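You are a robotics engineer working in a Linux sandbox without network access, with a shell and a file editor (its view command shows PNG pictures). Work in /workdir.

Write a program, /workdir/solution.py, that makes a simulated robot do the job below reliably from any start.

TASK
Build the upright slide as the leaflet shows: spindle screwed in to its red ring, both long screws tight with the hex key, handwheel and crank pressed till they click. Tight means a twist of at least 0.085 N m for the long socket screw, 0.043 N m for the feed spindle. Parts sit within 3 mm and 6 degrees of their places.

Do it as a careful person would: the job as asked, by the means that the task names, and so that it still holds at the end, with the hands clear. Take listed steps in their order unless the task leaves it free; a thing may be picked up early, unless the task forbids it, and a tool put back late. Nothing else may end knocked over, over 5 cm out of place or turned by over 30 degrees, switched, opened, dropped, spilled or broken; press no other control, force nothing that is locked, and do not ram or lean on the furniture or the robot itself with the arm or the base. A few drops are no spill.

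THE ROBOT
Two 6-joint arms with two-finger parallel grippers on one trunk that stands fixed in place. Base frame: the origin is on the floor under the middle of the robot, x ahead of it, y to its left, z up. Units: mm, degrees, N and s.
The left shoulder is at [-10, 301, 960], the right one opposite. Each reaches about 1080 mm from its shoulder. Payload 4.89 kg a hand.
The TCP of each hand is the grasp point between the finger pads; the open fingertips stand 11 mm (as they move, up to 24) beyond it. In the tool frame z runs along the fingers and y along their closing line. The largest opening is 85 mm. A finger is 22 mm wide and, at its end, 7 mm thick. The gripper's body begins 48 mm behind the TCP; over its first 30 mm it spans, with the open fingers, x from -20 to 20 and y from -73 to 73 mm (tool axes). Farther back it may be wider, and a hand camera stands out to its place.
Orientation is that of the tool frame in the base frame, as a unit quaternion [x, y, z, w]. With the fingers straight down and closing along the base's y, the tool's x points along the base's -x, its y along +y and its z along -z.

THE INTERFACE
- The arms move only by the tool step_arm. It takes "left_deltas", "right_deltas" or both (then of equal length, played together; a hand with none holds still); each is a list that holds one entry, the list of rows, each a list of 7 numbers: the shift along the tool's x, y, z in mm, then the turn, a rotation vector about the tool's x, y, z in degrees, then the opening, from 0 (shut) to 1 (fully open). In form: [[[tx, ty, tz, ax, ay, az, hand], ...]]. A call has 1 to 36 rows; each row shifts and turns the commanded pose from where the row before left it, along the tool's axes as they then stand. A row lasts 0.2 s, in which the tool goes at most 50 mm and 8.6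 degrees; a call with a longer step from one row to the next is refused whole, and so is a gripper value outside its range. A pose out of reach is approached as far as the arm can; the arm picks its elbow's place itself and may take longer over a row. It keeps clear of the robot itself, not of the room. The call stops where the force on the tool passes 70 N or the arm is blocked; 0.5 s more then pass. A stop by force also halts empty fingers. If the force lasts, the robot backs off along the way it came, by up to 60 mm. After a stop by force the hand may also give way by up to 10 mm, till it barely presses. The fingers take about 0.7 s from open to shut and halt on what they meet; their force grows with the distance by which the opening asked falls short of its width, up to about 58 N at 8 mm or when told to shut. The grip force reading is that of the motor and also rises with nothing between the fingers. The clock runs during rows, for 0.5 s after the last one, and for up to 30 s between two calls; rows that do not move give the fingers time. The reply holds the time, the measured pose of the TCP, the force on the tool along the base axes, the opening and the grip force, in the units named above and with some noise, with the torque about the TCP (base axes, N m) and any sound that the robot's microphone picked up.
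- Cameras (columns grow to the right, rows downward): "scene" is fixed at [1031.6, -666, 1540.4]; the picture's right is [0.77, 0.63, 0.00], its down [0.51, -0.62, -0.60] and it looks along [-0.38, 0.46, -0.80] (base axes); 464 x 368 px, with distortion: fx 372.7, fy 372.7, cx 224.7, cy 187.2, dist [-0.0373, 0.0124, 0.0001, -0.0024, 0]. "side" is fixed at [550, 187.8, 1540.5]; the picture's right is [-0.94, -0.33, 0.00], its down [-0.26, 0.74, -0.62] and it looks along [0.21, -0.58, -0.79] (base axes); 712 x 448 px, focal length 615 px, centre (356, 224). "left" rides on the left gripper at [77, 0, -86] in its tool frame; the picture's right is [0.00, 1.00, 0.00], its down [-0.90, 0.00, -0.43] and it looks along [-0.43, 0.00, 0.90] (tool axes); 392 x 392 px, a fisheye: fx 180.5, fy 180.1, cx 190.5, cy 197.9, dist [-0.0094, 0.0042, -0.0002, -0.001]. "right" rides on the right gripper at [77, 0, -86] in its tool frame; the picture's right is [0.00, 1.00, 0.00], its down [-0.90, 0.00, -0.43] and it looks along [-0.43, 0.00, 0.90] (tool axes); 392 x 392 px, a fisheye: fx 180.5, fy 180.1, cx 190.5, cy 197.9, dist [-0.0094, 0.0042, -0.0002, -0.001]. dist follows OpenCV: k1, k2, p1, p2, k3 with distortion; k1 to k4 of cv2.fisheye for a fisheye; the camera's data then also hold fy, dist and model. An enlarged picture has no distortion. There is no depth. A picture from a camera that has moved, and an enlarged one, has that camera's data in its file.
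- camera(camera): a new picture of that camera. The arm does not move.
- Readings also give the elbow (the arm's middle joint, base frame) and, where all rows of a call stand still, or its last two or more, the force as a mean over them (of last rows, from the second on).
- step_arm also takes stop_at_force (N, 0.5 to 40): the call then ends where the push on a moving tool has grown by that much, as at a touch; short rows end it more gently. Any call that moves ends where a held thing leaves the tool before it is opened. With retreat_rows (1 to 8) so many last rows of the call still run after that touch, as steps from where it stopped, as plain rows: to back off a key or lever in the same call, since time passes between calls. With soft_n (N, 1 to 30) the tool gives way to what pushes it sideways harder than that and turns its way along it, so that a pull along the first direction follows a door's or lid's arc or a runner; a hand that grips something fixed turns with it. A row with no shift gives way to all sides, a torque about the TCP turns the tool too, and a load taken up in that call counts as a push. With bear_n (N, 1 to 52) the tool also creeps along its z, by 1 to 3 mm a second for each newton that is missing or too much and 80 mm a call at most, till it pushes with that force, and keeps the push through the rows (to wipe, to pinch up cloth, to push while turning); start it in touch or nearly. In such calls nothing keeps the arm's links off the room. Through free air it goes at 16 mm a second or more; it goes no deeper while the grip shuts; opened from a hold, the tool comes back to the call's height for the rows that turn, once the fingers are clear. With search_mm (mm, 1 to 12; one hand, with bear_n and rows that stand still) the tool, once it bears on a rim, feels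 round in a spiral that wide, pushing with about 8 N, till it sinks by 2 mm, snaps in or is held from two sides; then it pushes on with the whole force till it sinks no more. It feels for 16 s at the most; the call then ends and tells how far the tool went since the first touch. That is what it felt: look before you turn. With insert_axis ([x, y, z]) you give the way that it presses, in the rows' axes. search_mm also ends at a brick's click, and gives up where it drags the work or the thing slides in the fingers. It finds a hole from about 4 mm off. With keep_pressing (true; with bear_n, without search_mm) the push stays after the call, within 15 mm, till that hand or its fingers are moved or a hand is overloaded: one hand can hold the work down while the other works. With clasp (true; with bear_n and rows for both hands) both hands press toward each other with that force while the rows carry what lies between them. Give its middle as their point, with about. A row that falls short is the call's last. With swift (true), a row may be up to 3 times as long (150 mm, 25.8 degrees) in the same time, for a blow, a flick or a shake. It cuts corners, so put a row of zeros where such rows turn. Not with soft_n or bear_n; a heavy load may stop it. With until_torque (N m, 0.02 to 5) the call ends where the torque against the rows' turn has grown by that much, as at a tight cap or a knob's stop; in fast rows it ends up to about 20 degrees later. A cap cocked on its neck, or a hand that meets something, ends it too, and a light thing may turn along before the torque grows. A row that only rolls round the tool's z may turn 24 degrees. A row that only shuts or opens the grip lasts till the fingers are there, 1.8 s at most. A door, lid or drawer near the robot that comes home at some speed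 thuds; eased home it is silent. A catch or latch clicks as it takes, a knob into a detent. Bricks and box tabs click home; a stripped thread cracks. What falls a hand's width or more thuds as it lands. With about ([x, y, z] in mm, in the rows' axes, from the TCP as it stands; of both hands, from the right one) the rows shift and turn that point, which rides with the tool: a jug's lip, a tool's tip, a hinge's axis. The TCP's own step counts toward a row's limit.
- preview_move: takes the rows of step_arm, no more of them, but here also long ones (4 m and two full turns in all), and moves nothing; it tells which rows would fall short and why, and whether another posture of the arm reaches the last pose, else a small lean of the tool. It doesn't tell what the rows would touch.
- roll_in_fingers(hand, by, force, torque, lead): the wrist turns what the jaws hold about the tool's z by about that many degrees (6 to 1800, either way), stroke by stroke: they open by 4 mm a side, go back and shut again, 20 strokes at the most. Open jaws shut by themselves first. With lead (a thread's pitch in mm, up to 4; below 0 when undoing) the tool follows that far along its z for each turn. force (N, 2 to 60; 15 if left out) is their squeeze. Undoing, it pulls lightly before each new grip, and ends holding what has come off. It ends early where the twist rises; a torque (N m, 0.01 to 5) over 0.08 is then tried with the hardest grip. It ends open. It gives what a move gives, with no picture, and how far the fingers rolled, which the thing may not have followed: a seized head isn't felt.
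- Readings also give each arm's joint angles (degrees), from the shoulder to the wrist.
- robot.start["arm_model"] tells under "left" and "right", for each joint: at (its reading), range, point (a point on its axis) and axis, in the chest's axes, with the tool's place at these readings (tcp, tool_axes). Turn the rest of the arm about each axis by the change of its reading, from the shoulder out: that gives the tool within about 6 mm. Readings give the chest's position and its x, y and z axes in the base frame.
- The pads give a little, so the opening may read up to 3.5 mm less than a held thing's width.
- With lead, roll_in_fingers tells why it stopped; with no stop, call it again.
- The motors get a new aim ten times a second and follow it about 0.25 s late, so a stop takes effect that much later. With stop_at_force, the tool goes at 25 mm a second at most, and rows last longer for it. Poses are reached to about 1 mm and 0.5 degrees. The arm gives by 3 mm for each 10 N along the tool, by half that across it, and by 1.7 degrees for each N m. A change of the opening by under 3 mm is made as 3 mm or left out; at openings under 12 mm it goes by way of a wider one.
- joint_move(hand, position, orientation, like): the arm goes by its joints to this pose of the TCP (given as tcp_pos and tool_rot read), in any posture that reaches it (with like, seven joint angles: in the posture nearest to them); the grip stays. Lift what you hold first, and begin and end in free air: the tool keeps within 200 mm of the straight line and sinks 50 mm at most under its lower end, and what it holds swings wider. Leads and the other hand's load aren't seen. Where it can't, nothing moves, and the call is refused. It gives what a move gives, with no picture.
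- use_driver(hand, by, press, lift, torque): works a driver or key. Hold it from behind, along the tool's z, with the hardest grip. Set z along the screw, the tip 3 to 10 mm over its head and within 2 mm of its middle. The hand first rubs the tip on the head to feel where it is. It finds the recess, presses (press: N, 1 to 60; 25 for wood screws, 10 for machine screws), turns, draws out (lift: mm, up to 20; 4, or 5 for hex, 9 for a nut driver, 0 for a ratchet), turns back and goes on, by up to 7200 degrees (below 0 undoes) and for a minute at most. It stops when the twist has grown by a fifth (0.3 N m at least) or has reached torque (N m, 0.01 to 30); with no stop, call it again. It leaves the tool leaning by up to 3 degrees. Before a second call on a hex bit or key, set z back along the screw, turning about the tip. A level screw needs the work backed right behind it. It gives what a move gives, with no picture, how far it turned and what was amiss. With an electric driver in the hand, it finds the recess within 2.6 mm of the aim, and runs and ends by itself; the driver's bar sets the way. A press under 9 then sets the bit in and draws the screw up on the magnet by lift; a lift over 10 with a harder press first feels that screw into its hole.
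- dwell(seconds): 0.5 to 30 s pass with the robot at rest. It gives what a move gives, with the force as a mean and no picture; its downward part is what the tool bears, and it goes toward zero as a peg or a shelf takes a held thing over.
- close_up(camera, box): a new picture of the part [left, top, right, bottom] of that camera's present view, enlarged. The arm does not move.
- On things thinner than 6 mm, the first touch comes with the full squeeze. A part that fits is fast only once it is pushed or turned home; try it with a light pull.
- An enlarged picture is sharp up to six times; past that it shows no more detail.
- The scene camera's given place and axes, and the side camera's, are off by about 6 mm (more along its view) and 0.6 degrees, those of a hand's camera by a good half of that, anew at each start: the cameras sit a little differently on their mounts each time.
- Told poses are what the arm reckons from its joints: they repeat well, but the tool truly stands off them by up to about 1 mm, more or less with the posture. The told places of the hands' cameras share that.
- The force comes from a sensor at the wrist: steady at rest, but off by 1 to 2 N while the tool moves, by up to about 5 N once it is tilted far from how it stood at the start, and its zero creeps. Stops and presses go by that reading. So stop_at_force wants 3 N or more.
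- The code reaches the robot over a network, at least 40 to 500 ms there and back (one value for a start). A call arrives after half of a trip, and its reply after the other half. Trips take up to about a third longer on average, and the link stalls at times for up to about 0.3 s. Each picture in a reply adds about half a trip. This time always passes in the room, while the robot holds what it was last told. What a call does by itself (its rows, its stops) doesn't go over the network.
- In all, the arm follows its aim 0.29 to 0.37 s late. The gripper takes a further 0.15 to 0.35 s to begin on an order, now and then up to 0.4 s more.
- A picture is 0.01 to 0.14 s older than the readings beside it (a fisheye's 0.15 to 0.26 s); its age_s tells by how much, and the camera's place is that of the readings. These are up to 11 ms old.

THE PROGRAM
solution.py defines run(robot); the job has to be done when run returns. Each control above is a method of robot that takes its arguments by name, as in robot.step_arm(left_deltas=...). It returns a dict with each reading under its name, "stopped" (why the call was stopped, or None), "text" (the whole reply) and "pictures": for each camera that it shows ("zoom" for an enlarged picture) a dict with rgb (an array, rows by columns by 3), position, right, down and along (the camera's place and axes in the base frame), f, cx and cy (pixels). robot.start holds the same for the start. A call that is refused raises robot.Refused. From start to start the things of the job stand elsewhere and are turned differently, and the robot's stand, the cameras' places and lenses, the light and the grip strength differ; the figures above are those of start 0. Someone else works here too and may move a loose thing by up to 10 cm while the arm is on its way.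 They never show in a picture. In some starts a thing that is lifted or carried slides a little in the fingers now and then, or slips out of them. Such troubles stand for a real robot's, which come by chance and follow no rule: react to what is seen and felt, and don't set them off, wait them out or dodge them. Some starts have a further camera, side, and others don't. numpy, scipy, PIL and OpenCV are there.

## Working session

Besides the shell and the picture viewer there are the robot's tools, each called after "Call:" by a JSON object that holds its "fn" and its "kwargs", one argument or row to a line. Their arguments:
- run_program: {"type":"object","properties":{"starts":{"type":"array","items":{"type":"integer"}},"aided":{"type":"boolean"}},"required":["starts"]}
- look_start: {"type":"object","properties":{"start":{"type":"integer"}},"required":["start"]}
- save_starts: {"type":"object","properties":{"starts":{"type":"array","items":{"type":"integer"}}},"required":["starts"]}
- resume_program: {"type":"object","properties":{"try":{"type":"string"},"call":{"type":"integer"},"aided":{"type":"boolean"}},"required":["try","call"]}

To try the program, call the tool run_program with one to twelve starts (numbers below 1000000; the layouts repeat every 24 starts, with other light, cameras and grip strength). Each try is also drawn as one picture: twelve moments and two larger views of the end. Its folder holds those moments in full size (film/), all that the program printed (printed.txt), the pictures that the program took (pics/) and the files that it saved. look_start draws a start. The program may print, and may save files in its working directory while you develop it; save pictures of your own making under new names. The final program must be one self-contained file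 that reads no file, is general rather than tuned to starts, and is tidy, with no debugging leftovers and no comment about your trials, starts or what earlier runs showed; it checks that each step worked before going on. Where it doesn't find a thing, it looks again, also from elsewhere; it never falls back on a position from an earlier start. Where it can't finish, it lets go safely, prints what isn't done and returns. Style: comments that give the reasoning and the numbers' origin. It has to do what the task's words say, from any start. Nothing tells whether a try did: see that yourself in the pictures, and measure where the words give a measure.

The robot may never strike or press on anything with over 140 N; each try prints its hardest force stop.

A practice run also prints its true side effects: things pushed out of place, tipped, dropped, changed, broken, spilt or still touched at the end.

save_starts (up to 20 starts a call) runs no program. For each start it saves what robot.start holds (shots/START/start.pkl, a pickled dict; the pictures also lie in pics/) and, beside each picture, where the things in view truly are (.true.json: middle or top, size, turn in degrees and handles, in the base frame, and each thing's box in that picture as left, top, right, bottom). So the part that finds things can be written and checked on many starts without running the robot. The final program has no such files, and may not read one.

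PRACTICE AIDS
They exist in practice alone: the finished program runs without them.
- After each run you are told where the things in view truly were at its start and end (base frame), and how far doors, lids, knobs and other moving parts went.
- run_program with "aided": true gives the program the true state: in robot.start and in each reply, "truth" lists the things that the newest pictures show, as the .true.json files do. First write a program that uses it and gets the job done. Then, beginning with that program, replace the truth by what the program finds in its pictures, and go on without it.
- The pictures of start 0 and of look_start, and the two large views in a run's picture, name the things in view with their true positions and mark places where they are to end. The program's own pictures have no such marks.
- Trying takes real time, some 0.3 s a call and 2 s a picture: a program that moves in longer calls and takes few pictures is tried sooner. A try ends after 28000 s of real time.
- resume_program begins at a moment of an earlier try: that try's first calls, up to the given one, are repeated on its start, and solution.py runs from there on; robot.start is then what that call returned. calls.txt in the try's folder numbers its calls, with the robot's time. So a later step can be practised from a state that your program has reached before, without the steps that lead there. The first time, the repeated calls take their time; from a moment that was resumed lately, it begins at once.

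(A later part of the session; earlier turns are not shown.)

```bash
cd /workdir && cat p4_hand.py
```

```text
# ------------------------------------------------------------------------------------- arms

# Link sizes, worked out from robot.start["arm_model"]: the wrist's offset from the plane of the
# arm, upper arm, forearm, the link between the wrist's bends, and from there to the TCP.
WRIST_OFFSET, UPPER_ARM, FOREARM, WRIST_LINK, TOOL_LENGTH = 134, 425, 392, 100, 242
LONGEST_SPAN = UPPER_ARM + FOREARM - 2.5
ROLL_LIMIT, ROLL_STOP = 168, 175  # of the last joint
FULL_OPENING = 85
NOMINAL_MOUNT = shift([76.6, 0, -85.5]) @ turn(Y, -25.45) @ turn(Z, 90)  # the camera in the tool
# Hand yaw and lean, distance, and the view's tilt and bearing; yaws count from the arm's direction.
CALIBRATION_VIEWS = ((0, 0, 170, 0, 0), (0, 0, 260, 0, 0), (0, 0, 190, 22, 180), (0, 0, 190, 22, 90),
                     (0, -35, 170, 28, 0), (0, 15, 170, 35, 180), (100, 0, 170, 0, 0), (-100, 0, 170, 0, 0))
ROUTE_MARGIN = 14  # fast moves stray a few mm from their line
SLIDE = 8  # with that margin, enough for a part that slides as far as the pads let it
ARM_MARGIN = 12  # where the arm stops; in passing, half of it will do
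CRUISING_HEIGHT = 50  # the table, the tallest loose part, is 42 high
NARROW_WAY = 0.3  # of the margin is all that a slow move needs; plans keep the rest in reserve
# A straight stretch of a way: its end, its spin, its least gap and the most by which that is too small.
Leg = namedtuple("Leg", "end spin gap lack")


def tip_reach(opening):
    """How far the fingertips stand beyond the TCP; they swing back as they open."""
    return np.interp(opening, [0, 12, 25, 42, 64, 85], [22.9, 23.2, 22.7, 21.2, 16.7, 9.7])


@functools.lru_cache(None)
def gripper(opening):
    """The hand's shape in the tool frame, as pictures of it show, and points on its surface."""
    shape, inner, tip = Shape(), opening / 2, tip_reach(opening)
    # Each finger's outer flank runs from its tip over a knuckle to a knee beside the palm.
    knee, knee_y = -61 - 0.28 * opening, 62 + opening / 12
    flank = [knee, tip - 51, tip - 18, tip - 6], [knee_y, inner + 32, inner + 13, inner + 7]
    levels = [*(tip - np.array([0, 6, 14, 22, 30, 38, 46, 55, 64, 74])), -97]
    for side in (-1, 1):
        for bottom, top in zip(levels, levels[1:]):
            outer, half_x = np.interp([top, bottom], *flank).max(), 11 + 3 * (top < tip - 23)
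            shape.solid((-half_x, half_x), (side * inner, side * outer), (top, bottom))
        shape.solid((-20, 20), (side * inner, side * (inner + 14)), (-70, tip - 37))  # inner link
    shape.solid((-20, 20), (-42, 42), (-104, -55))  # palm
    shape.solid((-39, 39), (-39, 39), (-170, -100), is_round=True)  # motor
    shape.solid((-55, -30), (-20, 20), (-122, -86))  # junction box
    # The camera and its bracket take up room, but can't block the camera's own view.
    camera = Shape().solid((62, 97), (-16, 16), (-118, -84)).solid((30, 62), (-16, 16), (-135, -110))
    points = np.vstack([shape.surface(7.5), camera.surface(9)])
    # Points where two solids meet lie inside the whole.
    inside = np.all([shape.distance(points + 0.5 * way) < 0.1 for way in (X, -X, Y, -Y, Z, -Z)], 0)
    return shape, np.unique(points[~inside].round(1), axis=0)


def lean_and_yaw(pose):
    """A tool's pose as a lean (a rotation vector in radians) that follows a spin about the upright."""
    normal = np.cross(-Z, pose[:3, 2])
    lean = normal / (length(normal) + 1e-12) * np.arctan2(length(normal), -pose[2, 2])
    return lean, heading(-Rotation.from_rotvec(-lean).apply(pose[:3, 0]))


def between(start, end, spin=0.0, step=15.0, step_angle=5.0):
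    """Poses from one to another, with lean and yaw changing evenly; the yaw by as near `spin` as may be."""
    (lean0, yaw0), (lean1, yaw1) = lean_and_yaw(start), lean_and_yaw(end)
    spin += wrapped(yaw1 - yaw0 - spin)
    way, angle = end[:3, 3] - start[:3, 3], abs(spin) + np.degrees(length(lean1 - lean0))
    count = int(max(length(way) / step, angle / step_angle)) + 1
    poses = []
    for share in np.arange(1, count + 1) / count:
        pose = tool_pose(start[:3, 3] + share * way, yaw0 + share * spin)
        pose[:3, :3] = cv2.Rodrigues(lean0 + share * (lean1 - lean0))[0] @ pose[:3, :3]
        poses.append(pose)
    return poses


def least_gap(spots, obstacles, enough, radii=0.0):
    """The least gap, up to `enough`, from points or balls to the obstacles."""
    (things, lows, highs), reach = obstacles, np.max(radii) + enough
    near = np.flatnonzero(((spots.max(0) + reach > lows) & (spots.min(0) - reach < highs)).all(1))
    return min([enough, *[(things[i].distance(spots, reach) - radii).min() for i in near]])


class Hand:
    """One arm with its gripper and camera."""

    def __init__(self, robot, name, bench):
        self.robot, self.name, self.bench = robot, name, bench
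        self.side = 1 if name == "left" else -1
        start = self.reply = robot.start
        self.shoulder = np.add(start["arm_model"][name]["point"][0], start["chest position"])
        self.lens = start["pictures"][name]
        self.mount = NOMINAL_MOUNT
        self.opening = FULL_OPENING  # as last asked for
        self.held, self.hold = None, None  # the part in the fingers and its pose in the tool frame
        self.held_width = None
        self.is_askew = False  # whether the held part sits in some way that can't be measured
        self.rough_hold = None  # as at the grasp; measuring starts from here, so errors don't add up
        self.sounds = []
        self.other = None

    # Readings

    def reading(self, key):
        return self.reply[f"{self.name}_{key}"]

    @property
    def pose(self):
        pose = shift(self.reading("tcp_pos"))
        pose[:3, :3] = Rotation.from_quat(self.reading("tool_rot")).as_matrix()
        return pose

    @property
    def width(self):
        return self.reading("gripper_width")

    @property
    def wrist_roll(self):
        """The last joint's angle; it falls as the hand rolls about the tool's z."""
        return self.side * self.reading("joint angles")[-1]

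    @property
    def leeway(self):
        """1 while a part is held: it never sits quite as planned, so the limits then give a little."""
        return int(self.held is not None)

    @property
    def slide(self):
        """How far the held part has been seen to slide since it was grasped."""
        return abs(self.hold - self.rough_hold)[2, 3]

    # Reach and room

    def posture(self, pose):
        """The last joint's angle and balls (x, y, z, radius) that cover the arm; None out of reach."""
        axis = pose[:3, 2]
        wrist = pose[:3, 3] - TOOL_LENGTH * axis - self.shoulder
        if length(wrist[:2]) < 2 * WRIST_OFFSET:
            return None
        bearing = np.radians(heading(wrist)) + self.side * np.arcsin(WRIST_OFFSET / length(wrist[:2]))
        outward = np.array([np.cos(bearing), np.sin(bearing), 0])
        leftward = np.array([-outward[1], outward[0], 0])
        link = np.cross(axis, leftward)
        if length(link) < 0.5:  # the wrist would be near its singular posture
            return None
        link /= length(link)
        bend, inward = wrist - WRIST_LINK * link, -self.side * leftward
        span = np.hypot(bend @ outward, bend[2])
        roll = np.degrees(np.arctan2(-link @ pose[:3, 1], -link @ pose[:3, 0]))
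        # A move may end a little past the limit, and there has to be a way back from there.
        roll_limit = min(max(abs(self.wrist_roll) + 2, ROLL_LIMIT + 3 * self.leeway), ROLL_STOP - 1)
        if not 200 < span < LONGEST_SPAN + 1.5 * self.leeway or abs(roll) > roll_limit:
            return None
        rise = np.arctan2(bend[2], bend @ outward) + np.arccos(
            (UPPER_ARM ** 2 + span ** 2 - FOREARM ** 2) / (2 * UPPER_ARM * span))
        elbow = UPPER_ARM * (np.cos(rise) * outward + np.sin(rise) * Z)
        hub = bend - WRIST_OFFSET * inward
        limbs = ((138 * inward, elbow + 138 * inward, 60, 9), (elbow + 150 * inward, elbow, 62, 4),
                 (elbow, hub, 56, 14), (hub, bend, 44, 5),
                 (bend - 20 * link, wrist, 44, 4), (wrist - 20 * axis, wrist + 90 * axis, 42, 4))
        return roll, np.vstack([np.c_[np.linspace(a, b, count) + self.shoulder, np.full(count, radius)]
                                for a, b, radius, count in limbs])

    def obstacles(self, ignore=()):
        """All that this arm must not touch, the other arm included, each with its bounding box."""
        things = [thing for thing in self.bench.things if thing is not self.held and thing not in ignore]
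        other, posture = Shape(), self.other.posture(self.other.pose)
        for *middle, radius in posture[1] if posture else ():
            other.solid(*[(value - radius, value + radius) for value in middle], is_round=True)
        things.append(Thing(Shape().solid((-100, 100), (-75, 75), (-170, 25)), self.other.pose))
        things += [Thing(other, np.eye(4))] * bool(posture)
        corners = np.array([thing.corners() for thing in things])
        return things, corners.min(1), corners.max(1)

    def arm_gap(self, pose, obstacles, enough=ARM_MARGIN):
        """The least gap, up to `enough`, from the arm's links to anything."""
        posture = self.posture(pose)
        if posture is None:
            return -np.inf
        return least_gap(posture[1][:, :3], obstacles, enough, posture[1][:, 3])

    def clearance(self, pose, obstacles, opening=None, load=None, enough=ROUTE_MARGIN, margin=ARM_MARGIN):
        """The least gap, up to `enough`, from the hand and its load (tool frame points) to anything.

        Where the arm's links don't keep their margin, there is none at all.
        """
        if self.arm_gap(pose, obstacles, margin + 1) < margin:
            return -np.inf
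        points = gripper(round(self.width if opening is None else opening))[1]
        if load is not None:
            points = np.vstack([points, load])
        return least_gap(carry(pose, points), obstacles, enough)

    def load(self):
        """Points on the held part, in the tool frame, as it is and as it would be after a slide."""
        if self.held is None:
            return None
        points = carry(self.hold, self.held.shape.surface(8))
        return np.vstack([points, points - SLIDE * self.pose[2, :3]])

    def raised(self, pose, height):
        """The pose at this height or above, drawn toward the shoulder if the arm's reach needs it."""
        inward = (self.shoulder - pose[:3, 3]) * [1, 1, 0]
        for pull in range(0, 200, 8):
            corner = shift(max(0, height - pose[2, 3]) * Z + pull * inward / length(inward)) @ pose
            if self.posture(corner):
                break
        return corner

    def route(self, goal, start=None, share=1.0):
        """The legs of the lowest clear way, else of the widest that keeps a share of the margin; or None."""
        start, obstacles, load = self.pose if start is None else start, self.obstacles(), self.load()
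        margin = np.clip(self.arm_gap(start, obstacles) - 2, -20, ARM_MARGIN / 2)
        ends = [(pose[:3, 3], max(self.clearance(pose, obstacles, load=load, margin=margin), -5))
                for pose in (start, goal)]
        if ends[1][1] < 1:
            return None

        def leg(begin, end, spin):
            poses, least, lack = between(begin, end, spin), np.inf, 0
            postures = [self.posture(pose) for pose in poses]
            if None in postures or abs(np.diff([roll for roll, _ in postures])).max(initial=0) > 40:
                return None
            for pose in poses:
                # Straight over the ends a narrow gap will do; it has to open up away from them.
                funnels = [min(gap - 1, 2) + 0.4 * length((pose[:3, 3] - spot)[:2]) for spot, gap in ends]
                wanted = min(ROUTE_MARGIN - 1, *funnels)
                gap = self.clearance(pose, obstacles, load=load, margin=margin)
                if gap < wanted - (1 - share) * max(wanted - 2, 0):
                    return None
                least, lack = min(least, gap), max(lack, wanted - gap)
            return Leg(end, spin, least, lack)

        def over(pose, height):
            # Loose parts may have been moved, so all but short ways pass over the tallest of them.
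            points = np.vstack([gripper(round(self.width))[1], *[load] * (load is not None)])
            lacking = self.bench.height + CRUISING_HEIGHT - carry(pose, points)[:, 2].min()
            is_far = length((goal - start)[:2, 3]) > 25
            return self.raised(pose, max(height, pose[2, 3] + lacking * is_far))

        def ways():
            heights = np.arange(min(start[2, 3], goal[2, 3], 1090), 1100, 25)
            yield from ([over(start, height), over(goal, height)] for height in heights)
            # Far out, the arm can rise only by drawing in, and may first have to swing clear.
            for height, swing in itertools.product(heights[::-2], (8, -8)):
                aside = turn(Z, swing, self.shoulder) @ over(start, 0)
                yield [over(start, 0), aside, over(aside, height), over(goal, height)]
            # Last come ways round by a hub, which had better be over the bench.
            bearing = heading(start[:3, 3] + goal[:3, 3] - 2 * self.shoulder)
            for reach, height in itertools.product((760, 660, 560), (940, 1000, 1060)):
                hub = upright(self.shoulder, bearing) @ tool_pose([reach, 0, 110], 0)
                yield [over(start, height), hub, over(goal, height)]

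        best, least_lack = None, np.inf
        for corners in ways():
            legs = []
            for begin, end in zip([start, *corners], [*corners, goal]):
                if not np.allclose(begin, end) and None not in legs:
                    spin = wrapped(lean_and_yaw(end)[1] - lean_and_yaw(begin)[1])
                    legs.append(leg(begin, end, spin) or leg(begin, end, spin - 360 * np.sign(spin)))
            lack = np.inf if None in legs else max((leg.lack for leg in legs), default=0)
            if lack < least_lack:
                best, least_lack = legs, lack
            if lack == 0:
                break
        return best

    def detour(self, goal):
        """The legs of a way by some pose near by, for where there is no plain one; or None."""
        obstacles, load, widths = self.obstacles(), self.load(), np.linspace(0.1, 1, 60)[:, None, None]
        for way, twist in widths * np.random.default_rng(0).uniform(-1, 1, (60, 2, 3)):
            via = shift(100 * way) @ self.pose @ turn(twist, 25)
            is_clear = self.clearance(via, obstacles, load=load) > ROUTE_MARGIN / 2
            onward = is_clear and self.route(goal, via, NARROW_WAY)
            first = onward and self.route(via, share=NARROW_WAY)
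            if first:
                return first + onward
        return None

    # Moving

    def call(self, control, **arguments):
        try:
            self.reply = getattr(self.robot, control)(**arguments)
        except self.robot.Refused as refusal:
            raise Setback(f"{control} was refused: {refusal}") from None
        self.sounds += [line for line in self.reply["text"].splitlines() if line.startswith("heard")]
        if self.held is not None:
            self.held.pose = self.pose @ self.hold
            if self.width < self.held_width / 2:
                part, self.held = self.held, None
                raise Dropped(part)
            if abs(self.width - self.held_width) > 2.5 and not self.is_askew:
                self.is_askew = True
                raise Setback(f"the {self.held.name} has turned in the fingers")
        return self.reply["stopped"]

    def play(self, rows, **options):
        """Runs rows of six numbers; returns why they were stopped, if they were."""
        rows = [[*map(float, row), self.opening / FULL_OPENING] for row in rows]
        for first in range(0, len(rows), 36):
            stopped = self.call("step_arm", **{f"{self.name}_deltas": [rows[first:first + 36]]}, **options)
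            if stopped:
                return stopped
        return None

    def follow(self, poses, rest=0, **options):
        """Rows are reckoned from where the tool is read to be, so no error adds up between moves."""
        poses = [self.pose, *poses]
        rows = [np.r_[(inverse(a) @ b)[:3, 3], rotation_between(a, b)] for a, b in zip(poses, poses[1:])]
        return self.play(rows + [np.zeros(6)] * rest, **options)

    def line(self, goal, step=40.0, spin=0.0, **options):
        return self.follow(between(self.pose, goal, spin, step, 8.3), **options)

    def confirm(self, goal):
        """A move that ends at the limit of a joint does not count as stopped, so the pose has to tell."""
        if length((goal - self.pose)[:3, 3]) > 8 or length(rotation_between(self.pose, goal)) > 4:
            raise Unreachable("the arm has fallen short")

    def rise(self, distance, step=20.0, **options):
        """Straight up, as far as the arm reaches."""
        poses = list(filter(self.posture, between(self.pose, shift(distance * Z) @ self.pose, step=2)))
        if poses:
            self.line(poses[-1], step, **options)

    def back_off(self):
        """Draws the open fingers off what they held: back along them, or else straight up."""
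        goal = self.pose @ shift(-28 * Z)
        if self.posture(goal):
            self.line(goal, step=10)
        else:
            self.rise(28, step=10)

    def lower(self, distance, force, step=3.0, **options):
        """Straight down until something pushes back; True if it did."""
        return bool(self.line(shift(-distance * Z) @ self.pose, step, stop_at_force=force, **options))

    def travel(self, goal):
        """Goes to a pose by a clear way, slowly where that is narrow, and comes to rest."""
        legs = self.route(goal, share=NARROW_WAY)
        legs = self.detour(goal) if legs is None else legs
        if legs is None:
            raise Unreachable("no clear way for the arm")
        for leg in legs:
            # A part that slips out flies on at the hand's speed, so loads are carried at 0.1 m/s.
            step = 8 if leg.lack > 2 else 14 if leg.gap <= 9 else 20 if self.held else 40
            stopped = self.line(leg.end, step, leg.spin, rest=3 * (leg is legs[-1]))
            if stopped:
                raise Setback(f"a move was {stopped}")
            self.confirm(leg.end)

    def regroup(self):
        """Leaves a corner for a pose high over the mat."""
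        if abs(self.wrist_roll) > ROLL_LIMIT:
            self.roll(self.wrist_roll - np.sign(self.wrist_roll) * (ROLL_LIMIT - 2))
        middle = self.bench.middle
        try:
            self.travel(self.raised(tool_pose(middle, heading(middle - self.shoulder)), middle[2] + 300))
        except Unreachable:
            # The hand is thought to be in touch with something, so it feels its way up and back.
            self.line(self.raised(self.pose, self.pose[2, 3] + HOVER), step=4, stop_at_force=8)

    def settle(self, goal, point=(0, 0, 0), within=0.35):
        """Works off the joints' play until a point of the tool frame stands where the goal has it.

        Each try ends going down, so that going on downward does not shift the play again.
        Turning back takes the play along, about 0.6 mm, so small misses are made up only in part.
        """
        for tries in range(4):
            miss = carry(goal, point) - carry(self.pose, point)
            askew = length(rotation_between(self.pose, goal))
            if length(miss[:2]) < within and abs(miss[2]) < 1.5 and askew < 0.6:
                return
            share = 0.4 if tries and length(miss) < 1.2 else 1
            aim = goal if askew > 0.5 else shift(share * miss) @ self.pose
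            above = [shift(height * Z) @ aim for height in (5, 2.5, 0)]
            if self.follow(between(self.pose, above[0]) + above, rest=1):
                raise Setback("the hand has met something")
            self.confirm(goal)

    def roll(self, degrees, rest=0, **options):
        """Turns the hand about its own axis, in the longest rows that are allowed for it."""
        count = int(abs(degrees) / 24) + 1
        return self.play([[0, 0, 0, 0, 0, degrees / count]] * count + [np.zeros(6)] * rest, **options)

    def pause(self):
        self.play([np.zeros(6)] * 5)

    def weigh(self):
        """What the hand bears, give or take the sensor's zero."""
        self.pause()
        return -self.reading("ft_force")[2]

    def set_fingers(self, opening):
        self.opening = opening
        self.play([np.zeros(6)] * 2)

    # Looking

    def snap(self, points):
        """An enlarged picture that takes in these points."""
        pixels = project(self.lens, self.pose @ self.mount, points)
        size = self.lens["rgb"].shape[0]
        # A sixth of the view is as sharp as it gets; boxes much over 160 px come back distorted.
        box = int(np.clip(np.ptp(pixels, axis=0).max(), size / 6 + 1, 160))
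        left, top = np.clip((pixels.min(0) + pixels.max(0) - box) / 2, 0, size - box).astype(int).tolist()
        reply = self.robot.close_up(camera=self.name, box=[left, top, left + box, top + box])
        data = reply["pictures"]["zoom"]
        # The picture's axes have one more decimal than the tool's reading, so they give its turn.
        tool = moved_to(camera_pose(data) @ inverse(NOMINAL_MOUNT), self.pose[:3, 3])
        blockers = [Thing(gripper(max(0, round(self.width - 3)))[0], tool)] + [self.held] * bool(self.held)
        return Picture(data, tool @ self.mount, tool, blockers)

    def look(self, point, field, *arguments, **options):
        """Goes to a view of a spot and takes an enlarged picture that is `field` wide there."""
        pose = self.view(point, field, *arguments, **options)
        if pose is None:
            raise Unreachable("no place from which to look")
        self.travel(pose)
        return self.snap(around(point, field))

    def view(self, point, field, distance=160.0, like=None, bearing=None, tilts=(0, 8, 16, 24, 32, 40)):
        """The tool's pose for seeing a spot from as nearly straight above as the arm allows, or None.

        From there a place doesn't depend on heights, and with the hand turned as it will be
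        to work there (`like`), the errors of the arm and the camera's mount largely cancel.
        The view tilts toward the shoulder if it must, or toward `bearing` if that is given.
        """
        like = self.pose if like is None else like
        bearing = heading(self.shoulder - point) if bearing is None else bearing
        turns = [like] + [tool_pose(point, yaw, lean)
                          for lean in (0, -20, 20, -40, 40) for yaw in range(0, 360, 20)]
        options = []
        for tilt, extra, hand in itertools.product(tilts, (0, 30, 60, 100), turns):
            ray = -(upright((0, 0, 0), bearing) @ turn(Y, tilt))[:3, 2]
            camera = hand[:3, :3] @ self.mount[:3]
            if ray @ camera[:, 2] > np.cos(np.radians(38)):
                cost = 6 * tilts.index(tilt) ** 1.3 + extra / 10 + length(rotation_between(like, hand)) / 12
                pose = moved_to(hand, point - (distance + extra) * ray - camera[:, 3])
                options.append((cost + 2 * (hand is not like), pose))
        spots = point + min(0.25 * field, 30) * np.array([0 * X, X, -X, Y, -Y])
        obstacles, load = self.obstacles(), self.load()

        def is_good(pose):
            own = [Thing(gripper(round(self.width))[0], pose)]
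            own += [Thing(self.held.shape, pose @ self.hold)] if self.held else []
            return (self.posture(pose) and in_sight(spots, carry(pose, self.mount[:3, 3]), own).all()
                    and self.clearance(pose, obstacles, load=load) >= ROUTE_MARGIN - 2)

        good = filter(is_good, (pose for _, pose in sorted(options, key=lambda option: option[0])))
        return next((pose for pose in itertools.islice(good, 8) if self.route(pose) is not None), None)

    def measure_hold(self, is_at_seat=False):
        """Measures how the held part sits in the fingers; False if the picture doesn't show it well."""
        part = self.held
        points = carry(part.pose, part.shape.surface(8))
        picture = self.snap(part.middle + 1.25 * (np.vstack([points, points - 6 * Z]) - part.middle))
        # At its seat, a rod's tip is hidden or may be taken for the rim of the hole.
        is_tip_seen = not (is_at_seat and part.shape.is_rod)
        part.pose = picture.tool @ (self.rough_hold if is_tip_seen else self.hold)
        found = match_held(picture, part, GRIPS[part.name][0].spot, is_tip_seen)
        if found.quality > 0.5:
            self.hold = inverse(picture.tool) @ found.pose
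        part.pose = self.pose @ self.hold
        return found.quality > 0.5

    def sight(self, anchors):
        """Views of the two column tops from all sides, as (picture, which column, pixel).

        Turning the hand shows where the camera sits across it; leaning it shows how far along.
        """
        middle, sightings = anchors.mean(0), []
        outward = heading(middle - self.shoulder)
        for yaw, lean, distance, tilt, bearing in CALIBRATION_VIEWS:
            try:
                picture = self.look(middle, 80, distance, tool_pose(middle, outward + yaw, lean),
                                    outward + bearing, (tilt,))
            except Unreachable:
                continue
            for i, anchor in enumerate(anchors):
                found = match(picture, Thing(COLUMN_TOP, shift(anchor)), flat_play(anchor, 12))
                if found.quality > 0.65:
                    sightings.append((picture, i, picture.project(found.pose[:3, 3])))
        if len(sightings) < 1.2 * len(CALIBRATION_VIEWS):
            raise Setback("too few views of the columns to calibrate the camera")
        return sightings

    def calibrate(self, sightings, anchors, height_error):
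        """Finds the camera's true mount and returns the places of the sighted column tops."""
        def unpack(values):
            mount = NOMINAL_MOUNT @ shift(values[:3]) @ turn(values[3:6], 1)
            return mount, anchors + np.c_[values[7:].reshape(2, 2), [values[6]] * 2]

        def misses(values):
            mount, places = unpack(values)
            seen = [(project(picture.lens, picture.tool @ mount, places[i]) - pixel)
                    * length(places[i] - picture.eye) / picture.lens["f"] for picture, i, pixel in sightings]
            # A sighting is good to 0.2 mm; the mount is said to be off by some 4 mm and 0.4 degrees.
            return np.r_[np.ravel(seen) / 0.2, values[:7] / [4, 4, 6, 0.4, 0.4, 0.4, height_error]]

        solution = least_squares(misses, np.zeros(11), loss="soft_l1")
        if np.median(abs(solution.fun)) > 1.5:
            raise Setback("the views of the columns disagree")
        self.mount, places = unpack(solution.x)
        return places

    def touch(self, point):
        """Rests the shut fingertips on a point; returns how much higher than that they stopped."""
        self.set_fingers(0)
        poses = [tool_pose(point + (tip_reach(0) + 12) * Z, yaw) for yaw in range(0, 360, 30)]
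        obstacles = self.obstacles()
        pose = max(poses, key=lambda pose: self.clearance(pose, obstacles, enough=8)
                   - length(rotation_between(self.pose, pose)) / 100)
        self.travel(pose)
        self.settle(pose, within=0.5)
        if not self.lower(19, force=5, step=1.2):
            self.rise(19)
            raise Setback("nothing is felt where a part should be")
        return self.pose[2, 3] - tip_reach(0) - point[2]

    def draw_in(self):
        """Pulls the hand a stretch toward its shoulder, which is safe before the room is known."""
        inward = (self.shoulder - self.pose[:3, 3]) * [1, 1, 0]
        if length(inward) > 450:
            self.line(shift(90 * inward / length(inward) + 20 * Z) @ self.pose, rest=3)

    def park(self):
        """Folds the arm in, as far out of the other's way as the room allows."""
        for bearing in range(15, -75, -15):
            pose = turn(Z, self.side * bearing, self.shoulder) @ tool_pose(self.shoulder + [390, 0, 130], 0)
            if self.clearance(pose, self.obstacles(), enough=50) >= 50 and self.route(pose) is not None:
                return self.travel(pose)
```

```bash
cd /workdir && cat p5_grasp.py; sed -n 1,380p p6_job.py
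```

```text
# ----------------------------------------------------------------------------------- grasps

# The spot of a part that the pads hold, how far below it the fingertips reach, its width, and
# the direction in which they close; none means any diameter.  A part is fitted by its first
# grip, which is high enough for the fingers to clear what is built.  The others are for moving it.
Grip = namedtuple("Grip", "spot bite width direction", defaults=[None])
GRIPS = {
    "foot": [Grip((0, 0, 11), 9, 76, Y)],
    "column": [Grip((0, 0, z), 9, 14) for z in (90, 50, 10)],
    "buffer ring": [Grip((0, 0, 4), 4, 24)],
    "table": [Grip((0, -4, 28), 8, 34, Y), Grip((0, -4, 28), 8, 76, X)],
    "spindle": [Grip((0, 0, z), 7, 10) for z in (69, 20, 8)],
    "thrust ring": [Grip((0, 0, 4), 4, 20)],
    "head plate": [Grip((0, 0, 8), 6, 32, Y), Grip((0, 0, 8), 6, 76, X)],
    "screw": [Grip((0, 0, 121), 7, 10), *[Grip((0, 0, z), 7, 6) for z in (60, 95, 30, 8)]],
    # Gripped lengthwise, the key's handle hides none of its shaft from the camera.
    "key": [Grip((0, 0, 98), 22, 68, X), Grip((0, 0, 98), 22, 16, Y),
            *[Grip((0, 0, z), 7, 5.4) for z in (55, 30, 10)]],
    "collar": [Grip((0, 0, 6), 4, 26)],
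    "handwheel": [Grip((0, 0, 10), 7, 54)],
    "crank": [Grip((0, 0, 28), 7, 13), Grip((0, 0, 28), 7, 36, Z)],
}
PAD_HALF_WIDTH = 11
HOVER = 25  # the last stretch down to a part is guarded
LEAST_GAP = 2.0  # places are known to about 1 mm
# How much wider than the part the fingers open, and how far aside they stand, as room gets tight.
SQUEEZES = ((14, 0), (7, 0), (7, 1), (7, -1), (7, 2.5), (7, -2.5), (7, 4), (7, -4))
RELEASE_GAP, TOPPLE_GAP = 4, 10  # on each side of a part that is let go at rest, or to fall over
Grasp = namedtuple("Grasp", "pose width opening hold")
EVERY_SPIN = range(0, 360, 15)


def grasp_pose(part, grip, yaw, lean, floor):
    """The tool's pose for a grasp whose fingertips stay above `floor`."""
    tip = tip_reach(grip.width)
    spot, axes = carry(part.pose, grip.spot), tool_pose((0, 0, 0), yaw, lean)[:3, :3]
    closing = axes[:, 1] if part.pose[2, 2] < 0.9 else 0 * Y
    spot += closing * (closing @ (part.middle - spot))
    if grip.direction is not None:  # a toppled block would wedge deep between the fingers
        spot[2] = max(spot[2], part.corners()[:, 2].max() - 14)
    slope = axes[2, 0]
    # Leaning pads reach down only with one corner, so that is the one to put beside the spot.
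    position = spot - axes @ [-np.clip(14 * slope, -7, 7), 0, tip - 3]
    corner = axes @ [-PAD_HALF_WIDTH * np.sign(slope), 0, tip]
    position[2] = max(floor, spot[2] - grip.bite) - corner[2]
    # What leans in its rack is taken at that lean, so that it comes to lie along the fingers.
    askew = np.cross(Z, part.pose[:3, 2]) * (part.pose[2, 2] > 0.9)
    return turn(askew, np.degrees(1), spot) @ tool_pose(position, yaw, lean)


def closing_yaws(part, direction, first):
    """The hand's yaws at which level pads lie flat on the part; `first` is one for a round part."""
    axis = part.pose[:3, 2]
    if direction is None:
        return first + np.arange(0, 360, 10) if abs(axis[2]) > 0.9 else (heading(axis), heading(-axis))
    normal = part.pose[:3, :3] @ direction
    return (heading(normal) + 90, heading(normal) - 90) if abs(normal[2]) < 0.2 else ()


def grasps(hand, part, leans, grip, margin=ARM_MARGIN):
    """The grasps that the arm reaches and that have room, roomiest first for each lean in turn."""
    bench = hand.bench
    obstacles, with_bench = hand.obstacles(ignore=[part, bench.fixtures[0]]), hand.obstacles(ignore=[part])

    def with_room(centred):
        for slack, aside in SQUEEZES:
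            pose, opening = centred @ shift(aside * X), min(grip.width + slack, FULL_OPENING)
            pose[2, 3] = centred[2, 3]
            gap = min(hand.clearance(shift(z * Z) @ pose, obstacles, opening, None, 10, margin)
                      for z in (0, HOVER))
            if gap >= LEAST_GAP and hand.clearance(pose, with_bench, opening, None, 1, margin) > 0:
                cost = (length(rotation_between(hand.pose, pose)) / 90 - gap - slack / 3 + abs(aside)
                        + 2 * (not sees_from_above(hand, pose, part.middle)))
                return [(cost, Grasp(pose, grip.width, opening, inverse(pose) @ part.pose))]
            if gap < -2 and (slack, aside) == SQUEEZES[1]:
                break
        return []

    bottom = max(bench.height, part.corners()[:, 2].min())
    for lean, floor in itertools.product(leans, (1.2, 4)):
        # Yaws count from the racks, so that the fingers fit in between them.
        options = [option for yaw in closing_yaws(part, grip.direction, heading(bench.frame[:3, 0]))
                   for option in with_room(grasp_pose(part, grip, yaw, lean, bottom + floor))]
        yield from (grasp for _, grasp in sorted(options, key=lambda option: option[0]))


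def sees_from_above(hand, pose, point):
    """Whether the arm can hold its camera straight over a point with the hand turned like this."""
    return hand.posture(moved_to(pose, point + 160 * Z - pose[:3, :3] @ hand.mount[:3, 3])) is not None


def best_placing(hand, part, hold, width, places, lift):
    """Of these poses for a held part, the one that leaves the hand the most room; None if none does."""
    obstacles, best, best_cost = hand.obstacles(ignore=[part]), None, np.inf
    opening, leeway = min(width + 2 * RELEASE_GAP, FULL_OPENING), hand.leeway
    for place in places:
        pose = place @ inverse(hold)
        roll, _ = hand.posture(pose) or (np.inf, None)
        points_down = pose[2, 2] < -0.17
        if abs(roll) < ROLL_LIMIT + 3 * leeway and points_down and hand.posture(shift(lift * Z) @ pose):
            # The fingertips may come as close to the bench as they were in picking the part up.
            gap = hand.clearance(shift(Z) @ pose, obstacles, opening, None, 8, ARM_MARGIN - 2 * leeway)
            cost = (abs(roll) / 90 - gap + 100 * length(place[2, :2]) * (place[2, 2] > 0.9)
                    + 2 * (not sees_from_above(hand, pose, place[:3, 3] + 20 * Z)))
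            if gap >= 1.5 - 0.5 * leeway and cost < best_cost:
                best, best_cost = place, cost
    return best


# ------------------------------------------------------------------------------------ finding

class Lookout:
    """Keeps what is known of the bench up to date."""

    def __init__(self, robot):
        self.robot, self.bench = robot, Bench()
        self.hands = [Hand(robot, name, self.bench) for name in ("left", "right")]
        self.hands[0].other, self.hands[1].other = self.hands[::-1]
        self.hand = None  # the one that works
        self.built = []  # the foot and what has been fitted
        self.lost = []  # the parts whose places aren't known
        self.pictures = []  # of surveys that did not find them all
        self.setbacks = 0  # in all
        self.tries = 0  # that have failed at the present step

    def named(self, kind):
        return [part for part in self.bench.parts if part.name == kind]

    def unfitted(self, kind):
        for part in self.named(kind):
            if part not in self.built:
                return part
        raise Setback(f"the {kind} has not been found")

    @property
    def foot(self):
        return self.built[0] if self.built else self.unfitted("foot")

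    @property
    def key(self):
        return self.unfitted("key")

    def find_bench(self):
        """Finds the racks, picks the nearer arm for the work and calibrates its camera."""
        pictures, bench = self.robot.start["pictures"], self.bench
        if self.setbacks:
            for hand in self.hands:
                hand.draw_in()
            pictures = {name: self.robot.camera(camera=name)["pictures"][name] for name in pictures}
        score, frame = rack_guesses([Picture(data) for data in pictures.values()])[0]
        if score < 0.15:
            raise Setback("the racks are not to be seen")
        bench.set_frame(frame)
        hand = self.hand = min(self.hands, key=lambda hand: length(hand.shoulder - bench.middle))
        hand.other.park()
        hand.set_fingers(0)
        picture = hand.look(Thing(RACKS, frame).middle, 230, 270)

        def fit_racks(frame, plays):
            found = match(picture, Thing(RACKS, frame), plays)
            if found.quality < 0.5:
                raise Setback("the racks are not where they seemed to be")
            bench.set_frame(found.pose)

        def column_tops():
            return np.array([column.top for column in self.named("column")])

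        fit_racks(frame, flat_play(Thing(RACKS, frame).middle, 30, 6) + [Play(Z, 8)])
        sightings = hand.sight(column_tops())
        tops = hand.calibrate(sightings, column_tops(), height_error=10)
        # Pictures give the height to 2 mm only, which is too coarse for the flat parts.
        tops += hand.touch(tops[0]) * Z
        hand.rise(15)
        tops = hand.calibrate(sightings, tops, height_error=0.1)
        picture.pose = picture.tool @ hand.mount
        fit_racks(shift((tops - column_tops()).mean(0)) @ bench.frame, flat_play(tops.mean(0), 1, 2))
        self.lost = [Thing(SHAPES[kind], None, kind) for kind in LOOSE_PARTS]

    def overview(self):
        """Pictures that cover the mat; after a setback they are taken from other places."""
        self.bench.unsurveyed = True
        if self.hand.held is None:
            self.hand.set_fingers(0)
        aside = 40 * upright((0, 0, 0), 140 * self.setbacks)[:3, 0] * (self.setbacks > 0)
        pictures = []
        # The fingers hide a corner of each picture, so the views overlap by half.
        for row, y in enumerate((90, -60, -210, -360)):
            for x in (-20, 95, 210)[::(-1) ** row]:
                with contextlib.suppress(Unreachable):
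                    pictures.append(self.hand.look(carry(self.bench.frame, aside + [x, y, 0]), 290, 320))
        return pictures

    def survey(self):
        """Looks over the mat for the parts whose places aren't known, the large ones first."""
        self.pictures = self.pictures[-12:] + self.overview()
        self.bench.find_leaflet(self.pictures)
        for part in sorted(self.lost, key=lambda part: -np.prod(part.shape.high - part.shape.low)):
            poses = self.bench.recognise(self.pictures, part)
            if part.has_fallen:  # with so many ways to lie, only a close look tells
                poses.sort(key=lambda pose: sum(length(pose[:3, 3] - spot) < 25 for spot in part.missed_at))
                sightings = (self.look_for(part, pose) for pose in poses[:4])
                poses = (pose for pose in sightings if pose is not None)
            pose = next(iter(poses), None)
            if pose is not None:
                part.pose, part.hole = pose, None
            if pose is not None or part.hole:  # what is not on the mat may be in its hole after all
                self.lost.remove(part)
                self.bench.parts.append(part)
        if self.lost:
            missing = ", ".join(part.name for part in self.lost)
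            for part in self.lost:
                part.has_fallen = True
            # It may have been taken for another part, so the next survey starts afresh.
            for part in self.loose():
                self.lose(part)
            raise Setback(f"not found: {missing}")
        self.bench.unsurveyed, self.pictures = False, []

    def look_for(self, part, pose):
        """How a fallen part lies that is thought to have about this pose; None if it isn't there."""
        spot, field = Thing(part.shape, pose).middle, length(part.shape.high - part.shape.low) + 50
        level_hand = tool_pose(spot, heading(-self.hand.pose[:3, 0]))
        with contextlib.suppress(Unreachable):
            picture = self.hand.look(spot, field, max(160, 1.45 * field), level_hand)
            for pose in self.bench.recognise([picture], part, least_quality=0.72):
                return which_way_up(picture, part, pose)
        return None

    def loose(self):
        """The parts that lie on the mat."""
        return [part for part in self.bench.parts
                if part not in self.built and part is not self.hand.held and not part.hole]

    def lose(self, part):
        self.bench.parts.remove(part)
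        self.lost.append(part)

    def find_again(self, picture, part):
        """The pose of a part that lies on the mat near where it was, or None."""
        found = match_lying(picture, part, 10, 8)
        if found.quality < 0.9:
            found = max(found, match_lying(picture, part, 30, 15), key=lambda found: found.quality)
        # A block that has been pushed along itself still has three quarters of its edges in
        # line.  Only once it has been searched for in vain is a low quality put down to the light.
        return found.pose if found.quality > (0.8 if self.tries < 2 else 0.6) else None

    def inspect(self, part):
        """Measures a part that is not yet fitted from straight above."""
        top = part.middle + (part.corners()[:, 2].max() - part.middle[2]) * Z
        field = 2 * length(part.corners()[:, :2] - top[:2]).max() + 20
        picture = self.hand.look(top, field, max(160, 1.45 * field)).behind(self.bench.known)
        if part.hole:
            pivot = carry(part.pose, part.hole.depth / 2 * Z)
            plays = [Play(Z, 12, pivot)] * (part.name == "key")
            lean = min(np.degrees(2 / part.hole.depth), 8)  # the holes are up to 2 mm too wide
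            found = match(picture, part, plays + [Play(axis, lean, pivot) for axis in (X, Y)])
            pose = found.pose if found.quality > 0.6 else None
        else:
            pose = self.find_again(picture, part)
        if pose is None:
            self.lose(part)
            raise Setback(f"the {part.name} is not where it was")
        part.pose = pose
        if part.name == "handwheel":
            _, part.pose = find_crank_hole(picture, pose)
            part.pose = match(picture, part, [Play(Z, 3, part.position)]).pose

    def look_at_foot(self, like=None):
        """A picture from high enough over the slide for its upper parts not to hide the foot."""
        top = self.foot.top
        stack = max(part.corners()[:, 2].max() for part in self.built) - top[2]
        return self.hand.look(top, 170, 250 + stack * (stack > 110), like)

    def track_foot(self, like=None):
        """Measures the foot afresh and moves all that is built with it."""
        foot = self.foot
        pose = self.find_again(self.look_at_foot(like).behind(self.bench.parts), foot)
        motion = (self.search_foot() if pose is None else pose) @ inverse(foot.pose)
        for part in self.built:
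            part.pose = motion @ part.pose

    def search_foot(self):
        """The pose of a foot that has been pushed aside, which is taken to turn it but little."""
        pictures, was = self.overview(), self.foot.pose
        pose = next(iter(self.bench.recognise(pictures, self.foot, instead_of=self.built)), None)
        self.bench.unsurveyed = False
        if pose is None:
            raise Setback("the foot is not to be found")
        return pose if pose[:3, 0] @ was[:3, 0] > 0 else pose @ turn(Z, 180)

    def aim(self, marks, like):
        """The motion that takes these faces from where they should be to where they are seen."""
        expected = np.array([mark.position for mark in marks])
        middle = expected.mean(0)
        field = 45 + length(expected[-1] - expected[0])
        picture = self.hand.look(middle, field, 140, like).behind(self.built)
        found = [match(picture, mark, flat_play(mark.position, 4.5)) for mark in marks]
        if min(mark.quality for mark in found) < 0.5:
            raise Setback("the seat is not to be seen")
        seen = np.array([mark.pose[:3, 3] for mark in found])
        spin = wrapped(heading(seen[-1] - seen[0]) - heading(expected[-1] - expected[0]))
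        return shift(seen.mean(0) - middle) @ turn(Z, spin, middle)


# ----------------------------------------------------------------------------------- handling

NUDGES = [0 * X] + [0.8 * upright((0, 0, 0), angle)[:3, 0] for angle in (0, 120, 240, 60, 180, 300)]
HEIGHT_SLACK = 2.0  # felt heights repeat to 0.7 mm, and the arm is off by up to 1 mm
THREADED_PARTS = ("spindle", "screw")
FITTING_LEANS = (0, 10, -10)
ANY_LEAN = (0, 15, -15, 25, -25, 35, -35, 45, -45, 55, -55)
TIPPING_LEANS = (20, -20, 35, -35, 45, -45)  # a part that lies is stood up by a quarter turn of the hand
LAYING_LEANS = (0, 15, -15, 30, -30, 45, -45, -55, -65, -75)  # past 45, the camera would touch the mat


def leaning(hold, lean):
    """How a part that is held like this stands if the hand has this lean."""
    return tool_pose((0, 0, 0), 0, lean) @ hold


class Handler(Lookout):
    """Picks parts up and puts them down."""

    def __init__(self, robot):
        super().__init__(robot)
        self.bad_grasps = []  # the tool's poses at grasps that have just gone wrong
        self.origin = None  # the pose and hole from which the held part was taken

    def plans(self, part, places, lift):
        """The grasps with which a part can be taken up and fitted at one of the places."""
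        leans = FITTING_LEANS if part.pose[2, 2] > 0.9 else TIPPING_LEANS
        if part.hole and part is self.key:  # it can't be moved nearer first
            leans = FITTING_LEANS + (20, -20, 30, -30)
        verdicts = {}
        for grasp in grasps(self.hand, part, leans, GRIPS[part.name][0]):
            # Grasps that differ only by a round part's own spin fare alike at the places.
            kind = tuple((grasp.hold[:3, 2:] if len(places) > 2 else grasp.hold[:3]).round(1).flat)
            if kind not in verdicts:
                verdicts[kind] = best_placing(self.hand, part, grasp.hold, grasp.width, places, lift)
            if verdicts[kind] is not None:
                yield grasp

    def is_usable(self, grasp):
        """Whether there is a way to a grasp and it is unlike those that have gone wrong."""
        return (all(length(rotation_between(grasp.pose, pose)) > 12 or length((grasp.pose - pose)[:3, 3]) > 25
                    for pose in self.bad_grasps) and self.hand.route(self.approach(grasp)) is not None)

    def approach(self, grasp):
        return self.hand.raised(shift(HOVER * Z) @ grasp.pose, grasp.pose[2, 3] + HOVER + 15)

    def fetch(self, part, places, lift):
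        """Takes up a part such that it can be fitted at one of the places from `lift` above."""
        def choose():
            return next(filter(self.is_usable, itertools.islice(self.plans(part, places, lift), 10)), None)

        for _ in range(4):
            self.inspect(part)
            grasp = choose()
            if grasp is not None:
                return self.pick(part, grasp)
            if part.hole:
                break
            self.relocate(part, choose)
        self.bad_grasps.clear()
        raise Setback(f"no way to take hold of the {part.name}")

    def pick(self, part, grasp):
        hand, hole = self.hand, part.hole
        hand.travel(self.approach(grasp))
        hand.set_fingers(grasp.opening)
        hand.settle(shift(HOVER * Z) @ grasp.pose, within=0.5)
        self.bad_grasps.append(grasp.pose)
        if hand.lower(hand.pose[2, 3] - grasp.pose[2, 3], force=6, step=2.5):
            short = hand.pose[2, 3] - grasp.pose[2, 3]
            hand.rise(1 if short < 2 else HOVER)
            if short >= 2:
                raise Setback(f"the fingers met something above the {part.name}")
        hand.set_fingers(0)
        if not -4 < hand.width - grasp.width < 2.5:
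            hand.set_fingers(grasp.opening)
            hand.rise(HOVER)
            raise Setback(f"the fingers did not close on the {part.name}")
        self.bad_grasps.clear()
        self.origin = part.pose, hole
        # Closing has centred the part between the pads.
        hold = inverse(hand.pose) @ part.pose
        hand.held, hand.held_width, hand.is_askew, part.hole = part, hand.width, False, None
        hand.hold = hand.rough_hold = shift(-(hold - grasp.hold)[1, 3] * Y) @ hold
        lift = hole.depth + 10 if hole else 18
        if hole and not hand.posture(shift(lift * Z) @ hand.pose):
            hand.line(self.tipping(hole) @ hand.pose)
        hand.rise(lift, step=8)

    def tipping(self, hole):
        """The lean toward the shoulder that a hole in the rack allows; it adds 8 mm to the reach."""
        inward = (self.hand.shoulder - hole.pose[:3, 3]) * [1, 1, 0]
        return turn(np.cross(Z, inward / length(inward)), 1.5, carry(hole.pose, hole.depth / 2 * Z))

    def free_spots(self, part):
        """Points on the mat and well in reach at which a part can lie; near and roomy ones come first."""
        hand, bench = self.hand, self.bench
        spots = carry(bench.frame, [[x, y, 0] for x in range(-40, 250, 25) for y in range(-440, 140, 25)])
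        reach = length((spots - hand.shoulder)[:, :2])
        room = bench.room(spots, [part]) - np.sort(part.shape.high - part.shape.low)[1] / 2
        fixed = hand.obstacles(ignore=bench.parts)
        arm_room = [hand.arm_gap(tool_pose(spot + 30 * Z, 0), fixed, 30) for spot in spots]
        usable = (reach > 520) & (reach < 840) & (room > 12) & (np.array(arm_room) > ARM_MARGIN + 8)
        cost = length(spots - part.middle) - 6 * np.minimum(room, 60) + 2 * np.maximum(reach - 760, 0)
        return spots[usable][np.argsort(cost[usable])][:60]

    def free_places(self, part):
        """Poses at those points, the right way up."""
        rest = rests(part.name)[0]
        yaw = heading(part.pose[:3, :3] @ rest[0, :3])
        return [upright(spot, yaw + spin) @ rest
                for spot in self.free_spots(part) for spin in sorted(range(-150, 181, 30), key=abs)]

    def any_grasps(self, part, leans=ANY_LEAN):
        """Grasps that will do for moving a part; the hand leans and the arm comes as close as need be."""
        for margin, grip in itertools.product((ARM_MARGIN, ARM_MARGIN / 2), GRIPS[part.name]):
            yield from itertools.islice(grasps(self.hand, part, leans, grip, margin), 6)

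    def find_move(self, part, suits, places=None):
        """A grasp and a place with which a loose part can be moved to where it `suits`, or None."""
        options = list(itertools.islice(filter(self.is_usable, self.any_grasps(part)), 6))
        places = (places or self.free_places(part)) if options else []
        gaps = np.array([self.bench.gap(part, place) for place in places])
        # It takes a gap of 25 for a finger to get down between two parts, so such places come first.
        for i in [*np.flatnonzero(gaps > 25), *np.flatnonzero((gaps > 10) & (gaps <= 25))]:
            grasp = next((grasp for grasp in options if best_placing(
                self.hand, part, grasp.hold, grasp.width, [places[i]], HOVER) is not None), None)
            if grasp is not None and suppose(part, suits, pose=places[i]):
                return grasp, places[i]
        return None

    def move(self, part, suits):
        """Moves a loose part that has just been inspected to where it `suits`; False if it can't."""
        found = self.find_move(part, suits)
        if found:
            self.pick(part, found[0])
            self.set_down([found[1]])
        return bool(found)

    def relocate(self, part, suits):
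        """Moves a loose part to where it `suits`, or else moves what stands in the way of that."""
        if self.move(part, suits):
            return
        for other in sorted([self.key, *self.loose()], key=lambda other: length(other.middle - part.middle)):
            # The key goes back to its rack afterward, so the new place has to suit with it there.
            wanted = functools.partial(suppose, other, suits, pose=other.pose) if other.hole else suits
            found = other is not part and suppose(other, functools.partial(self.find_move, part, wanted),
                                                  pose=shift(-500 * Z) @ other.pose)
            if not found:
                continue
            is_free = functools.partial(self.find_move, part, wanted, [found[1]])
            if other.hole:
                self.park_key(part, is_free)
                self.inspect(part)
                self.move(part, wanted)
                return self.return_key()
            self.inspect(other)
            if self.move(other, is_free):
                return
        self.bad_grasps.clear()
        raise Unreachable(f"the {part.name} is out of reach")

    def park_key(self, part, is_free):
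        """Stands the key where it leaves a part free: in its rack, or in the loose head plate."""
        key = self.key
        plates = [plate for plate in self.loose() if plate.name == "head plate" and plate is not part]

        def options():
            holes = [key.hole, *self.bench.free_holes("screw")]
            holes += [Hole(plate.pose @ shift(x * X), plate.shape.high[2], PLATE_HOLE)
                      for plate in plates for x in BOTH_COLUMNS]
            for hole, spin in itertools.product(holes, (90, -90, 0)):
                if (any(self.plans(key, self.places_in(hole, [spin]), hole.depth + 12))
                        and suppose(key, is_free, pose=hole.pose @ turn(Z, spin))):
                    yield hole, [spin]

        if plates and not any(options()):
            self.inspect(plates[0])
            self.move(plates[0], lambda: any(options()))
        self.stand(key, list(options()))

    def placing(self, places, lift):
        hand = self.hand
```

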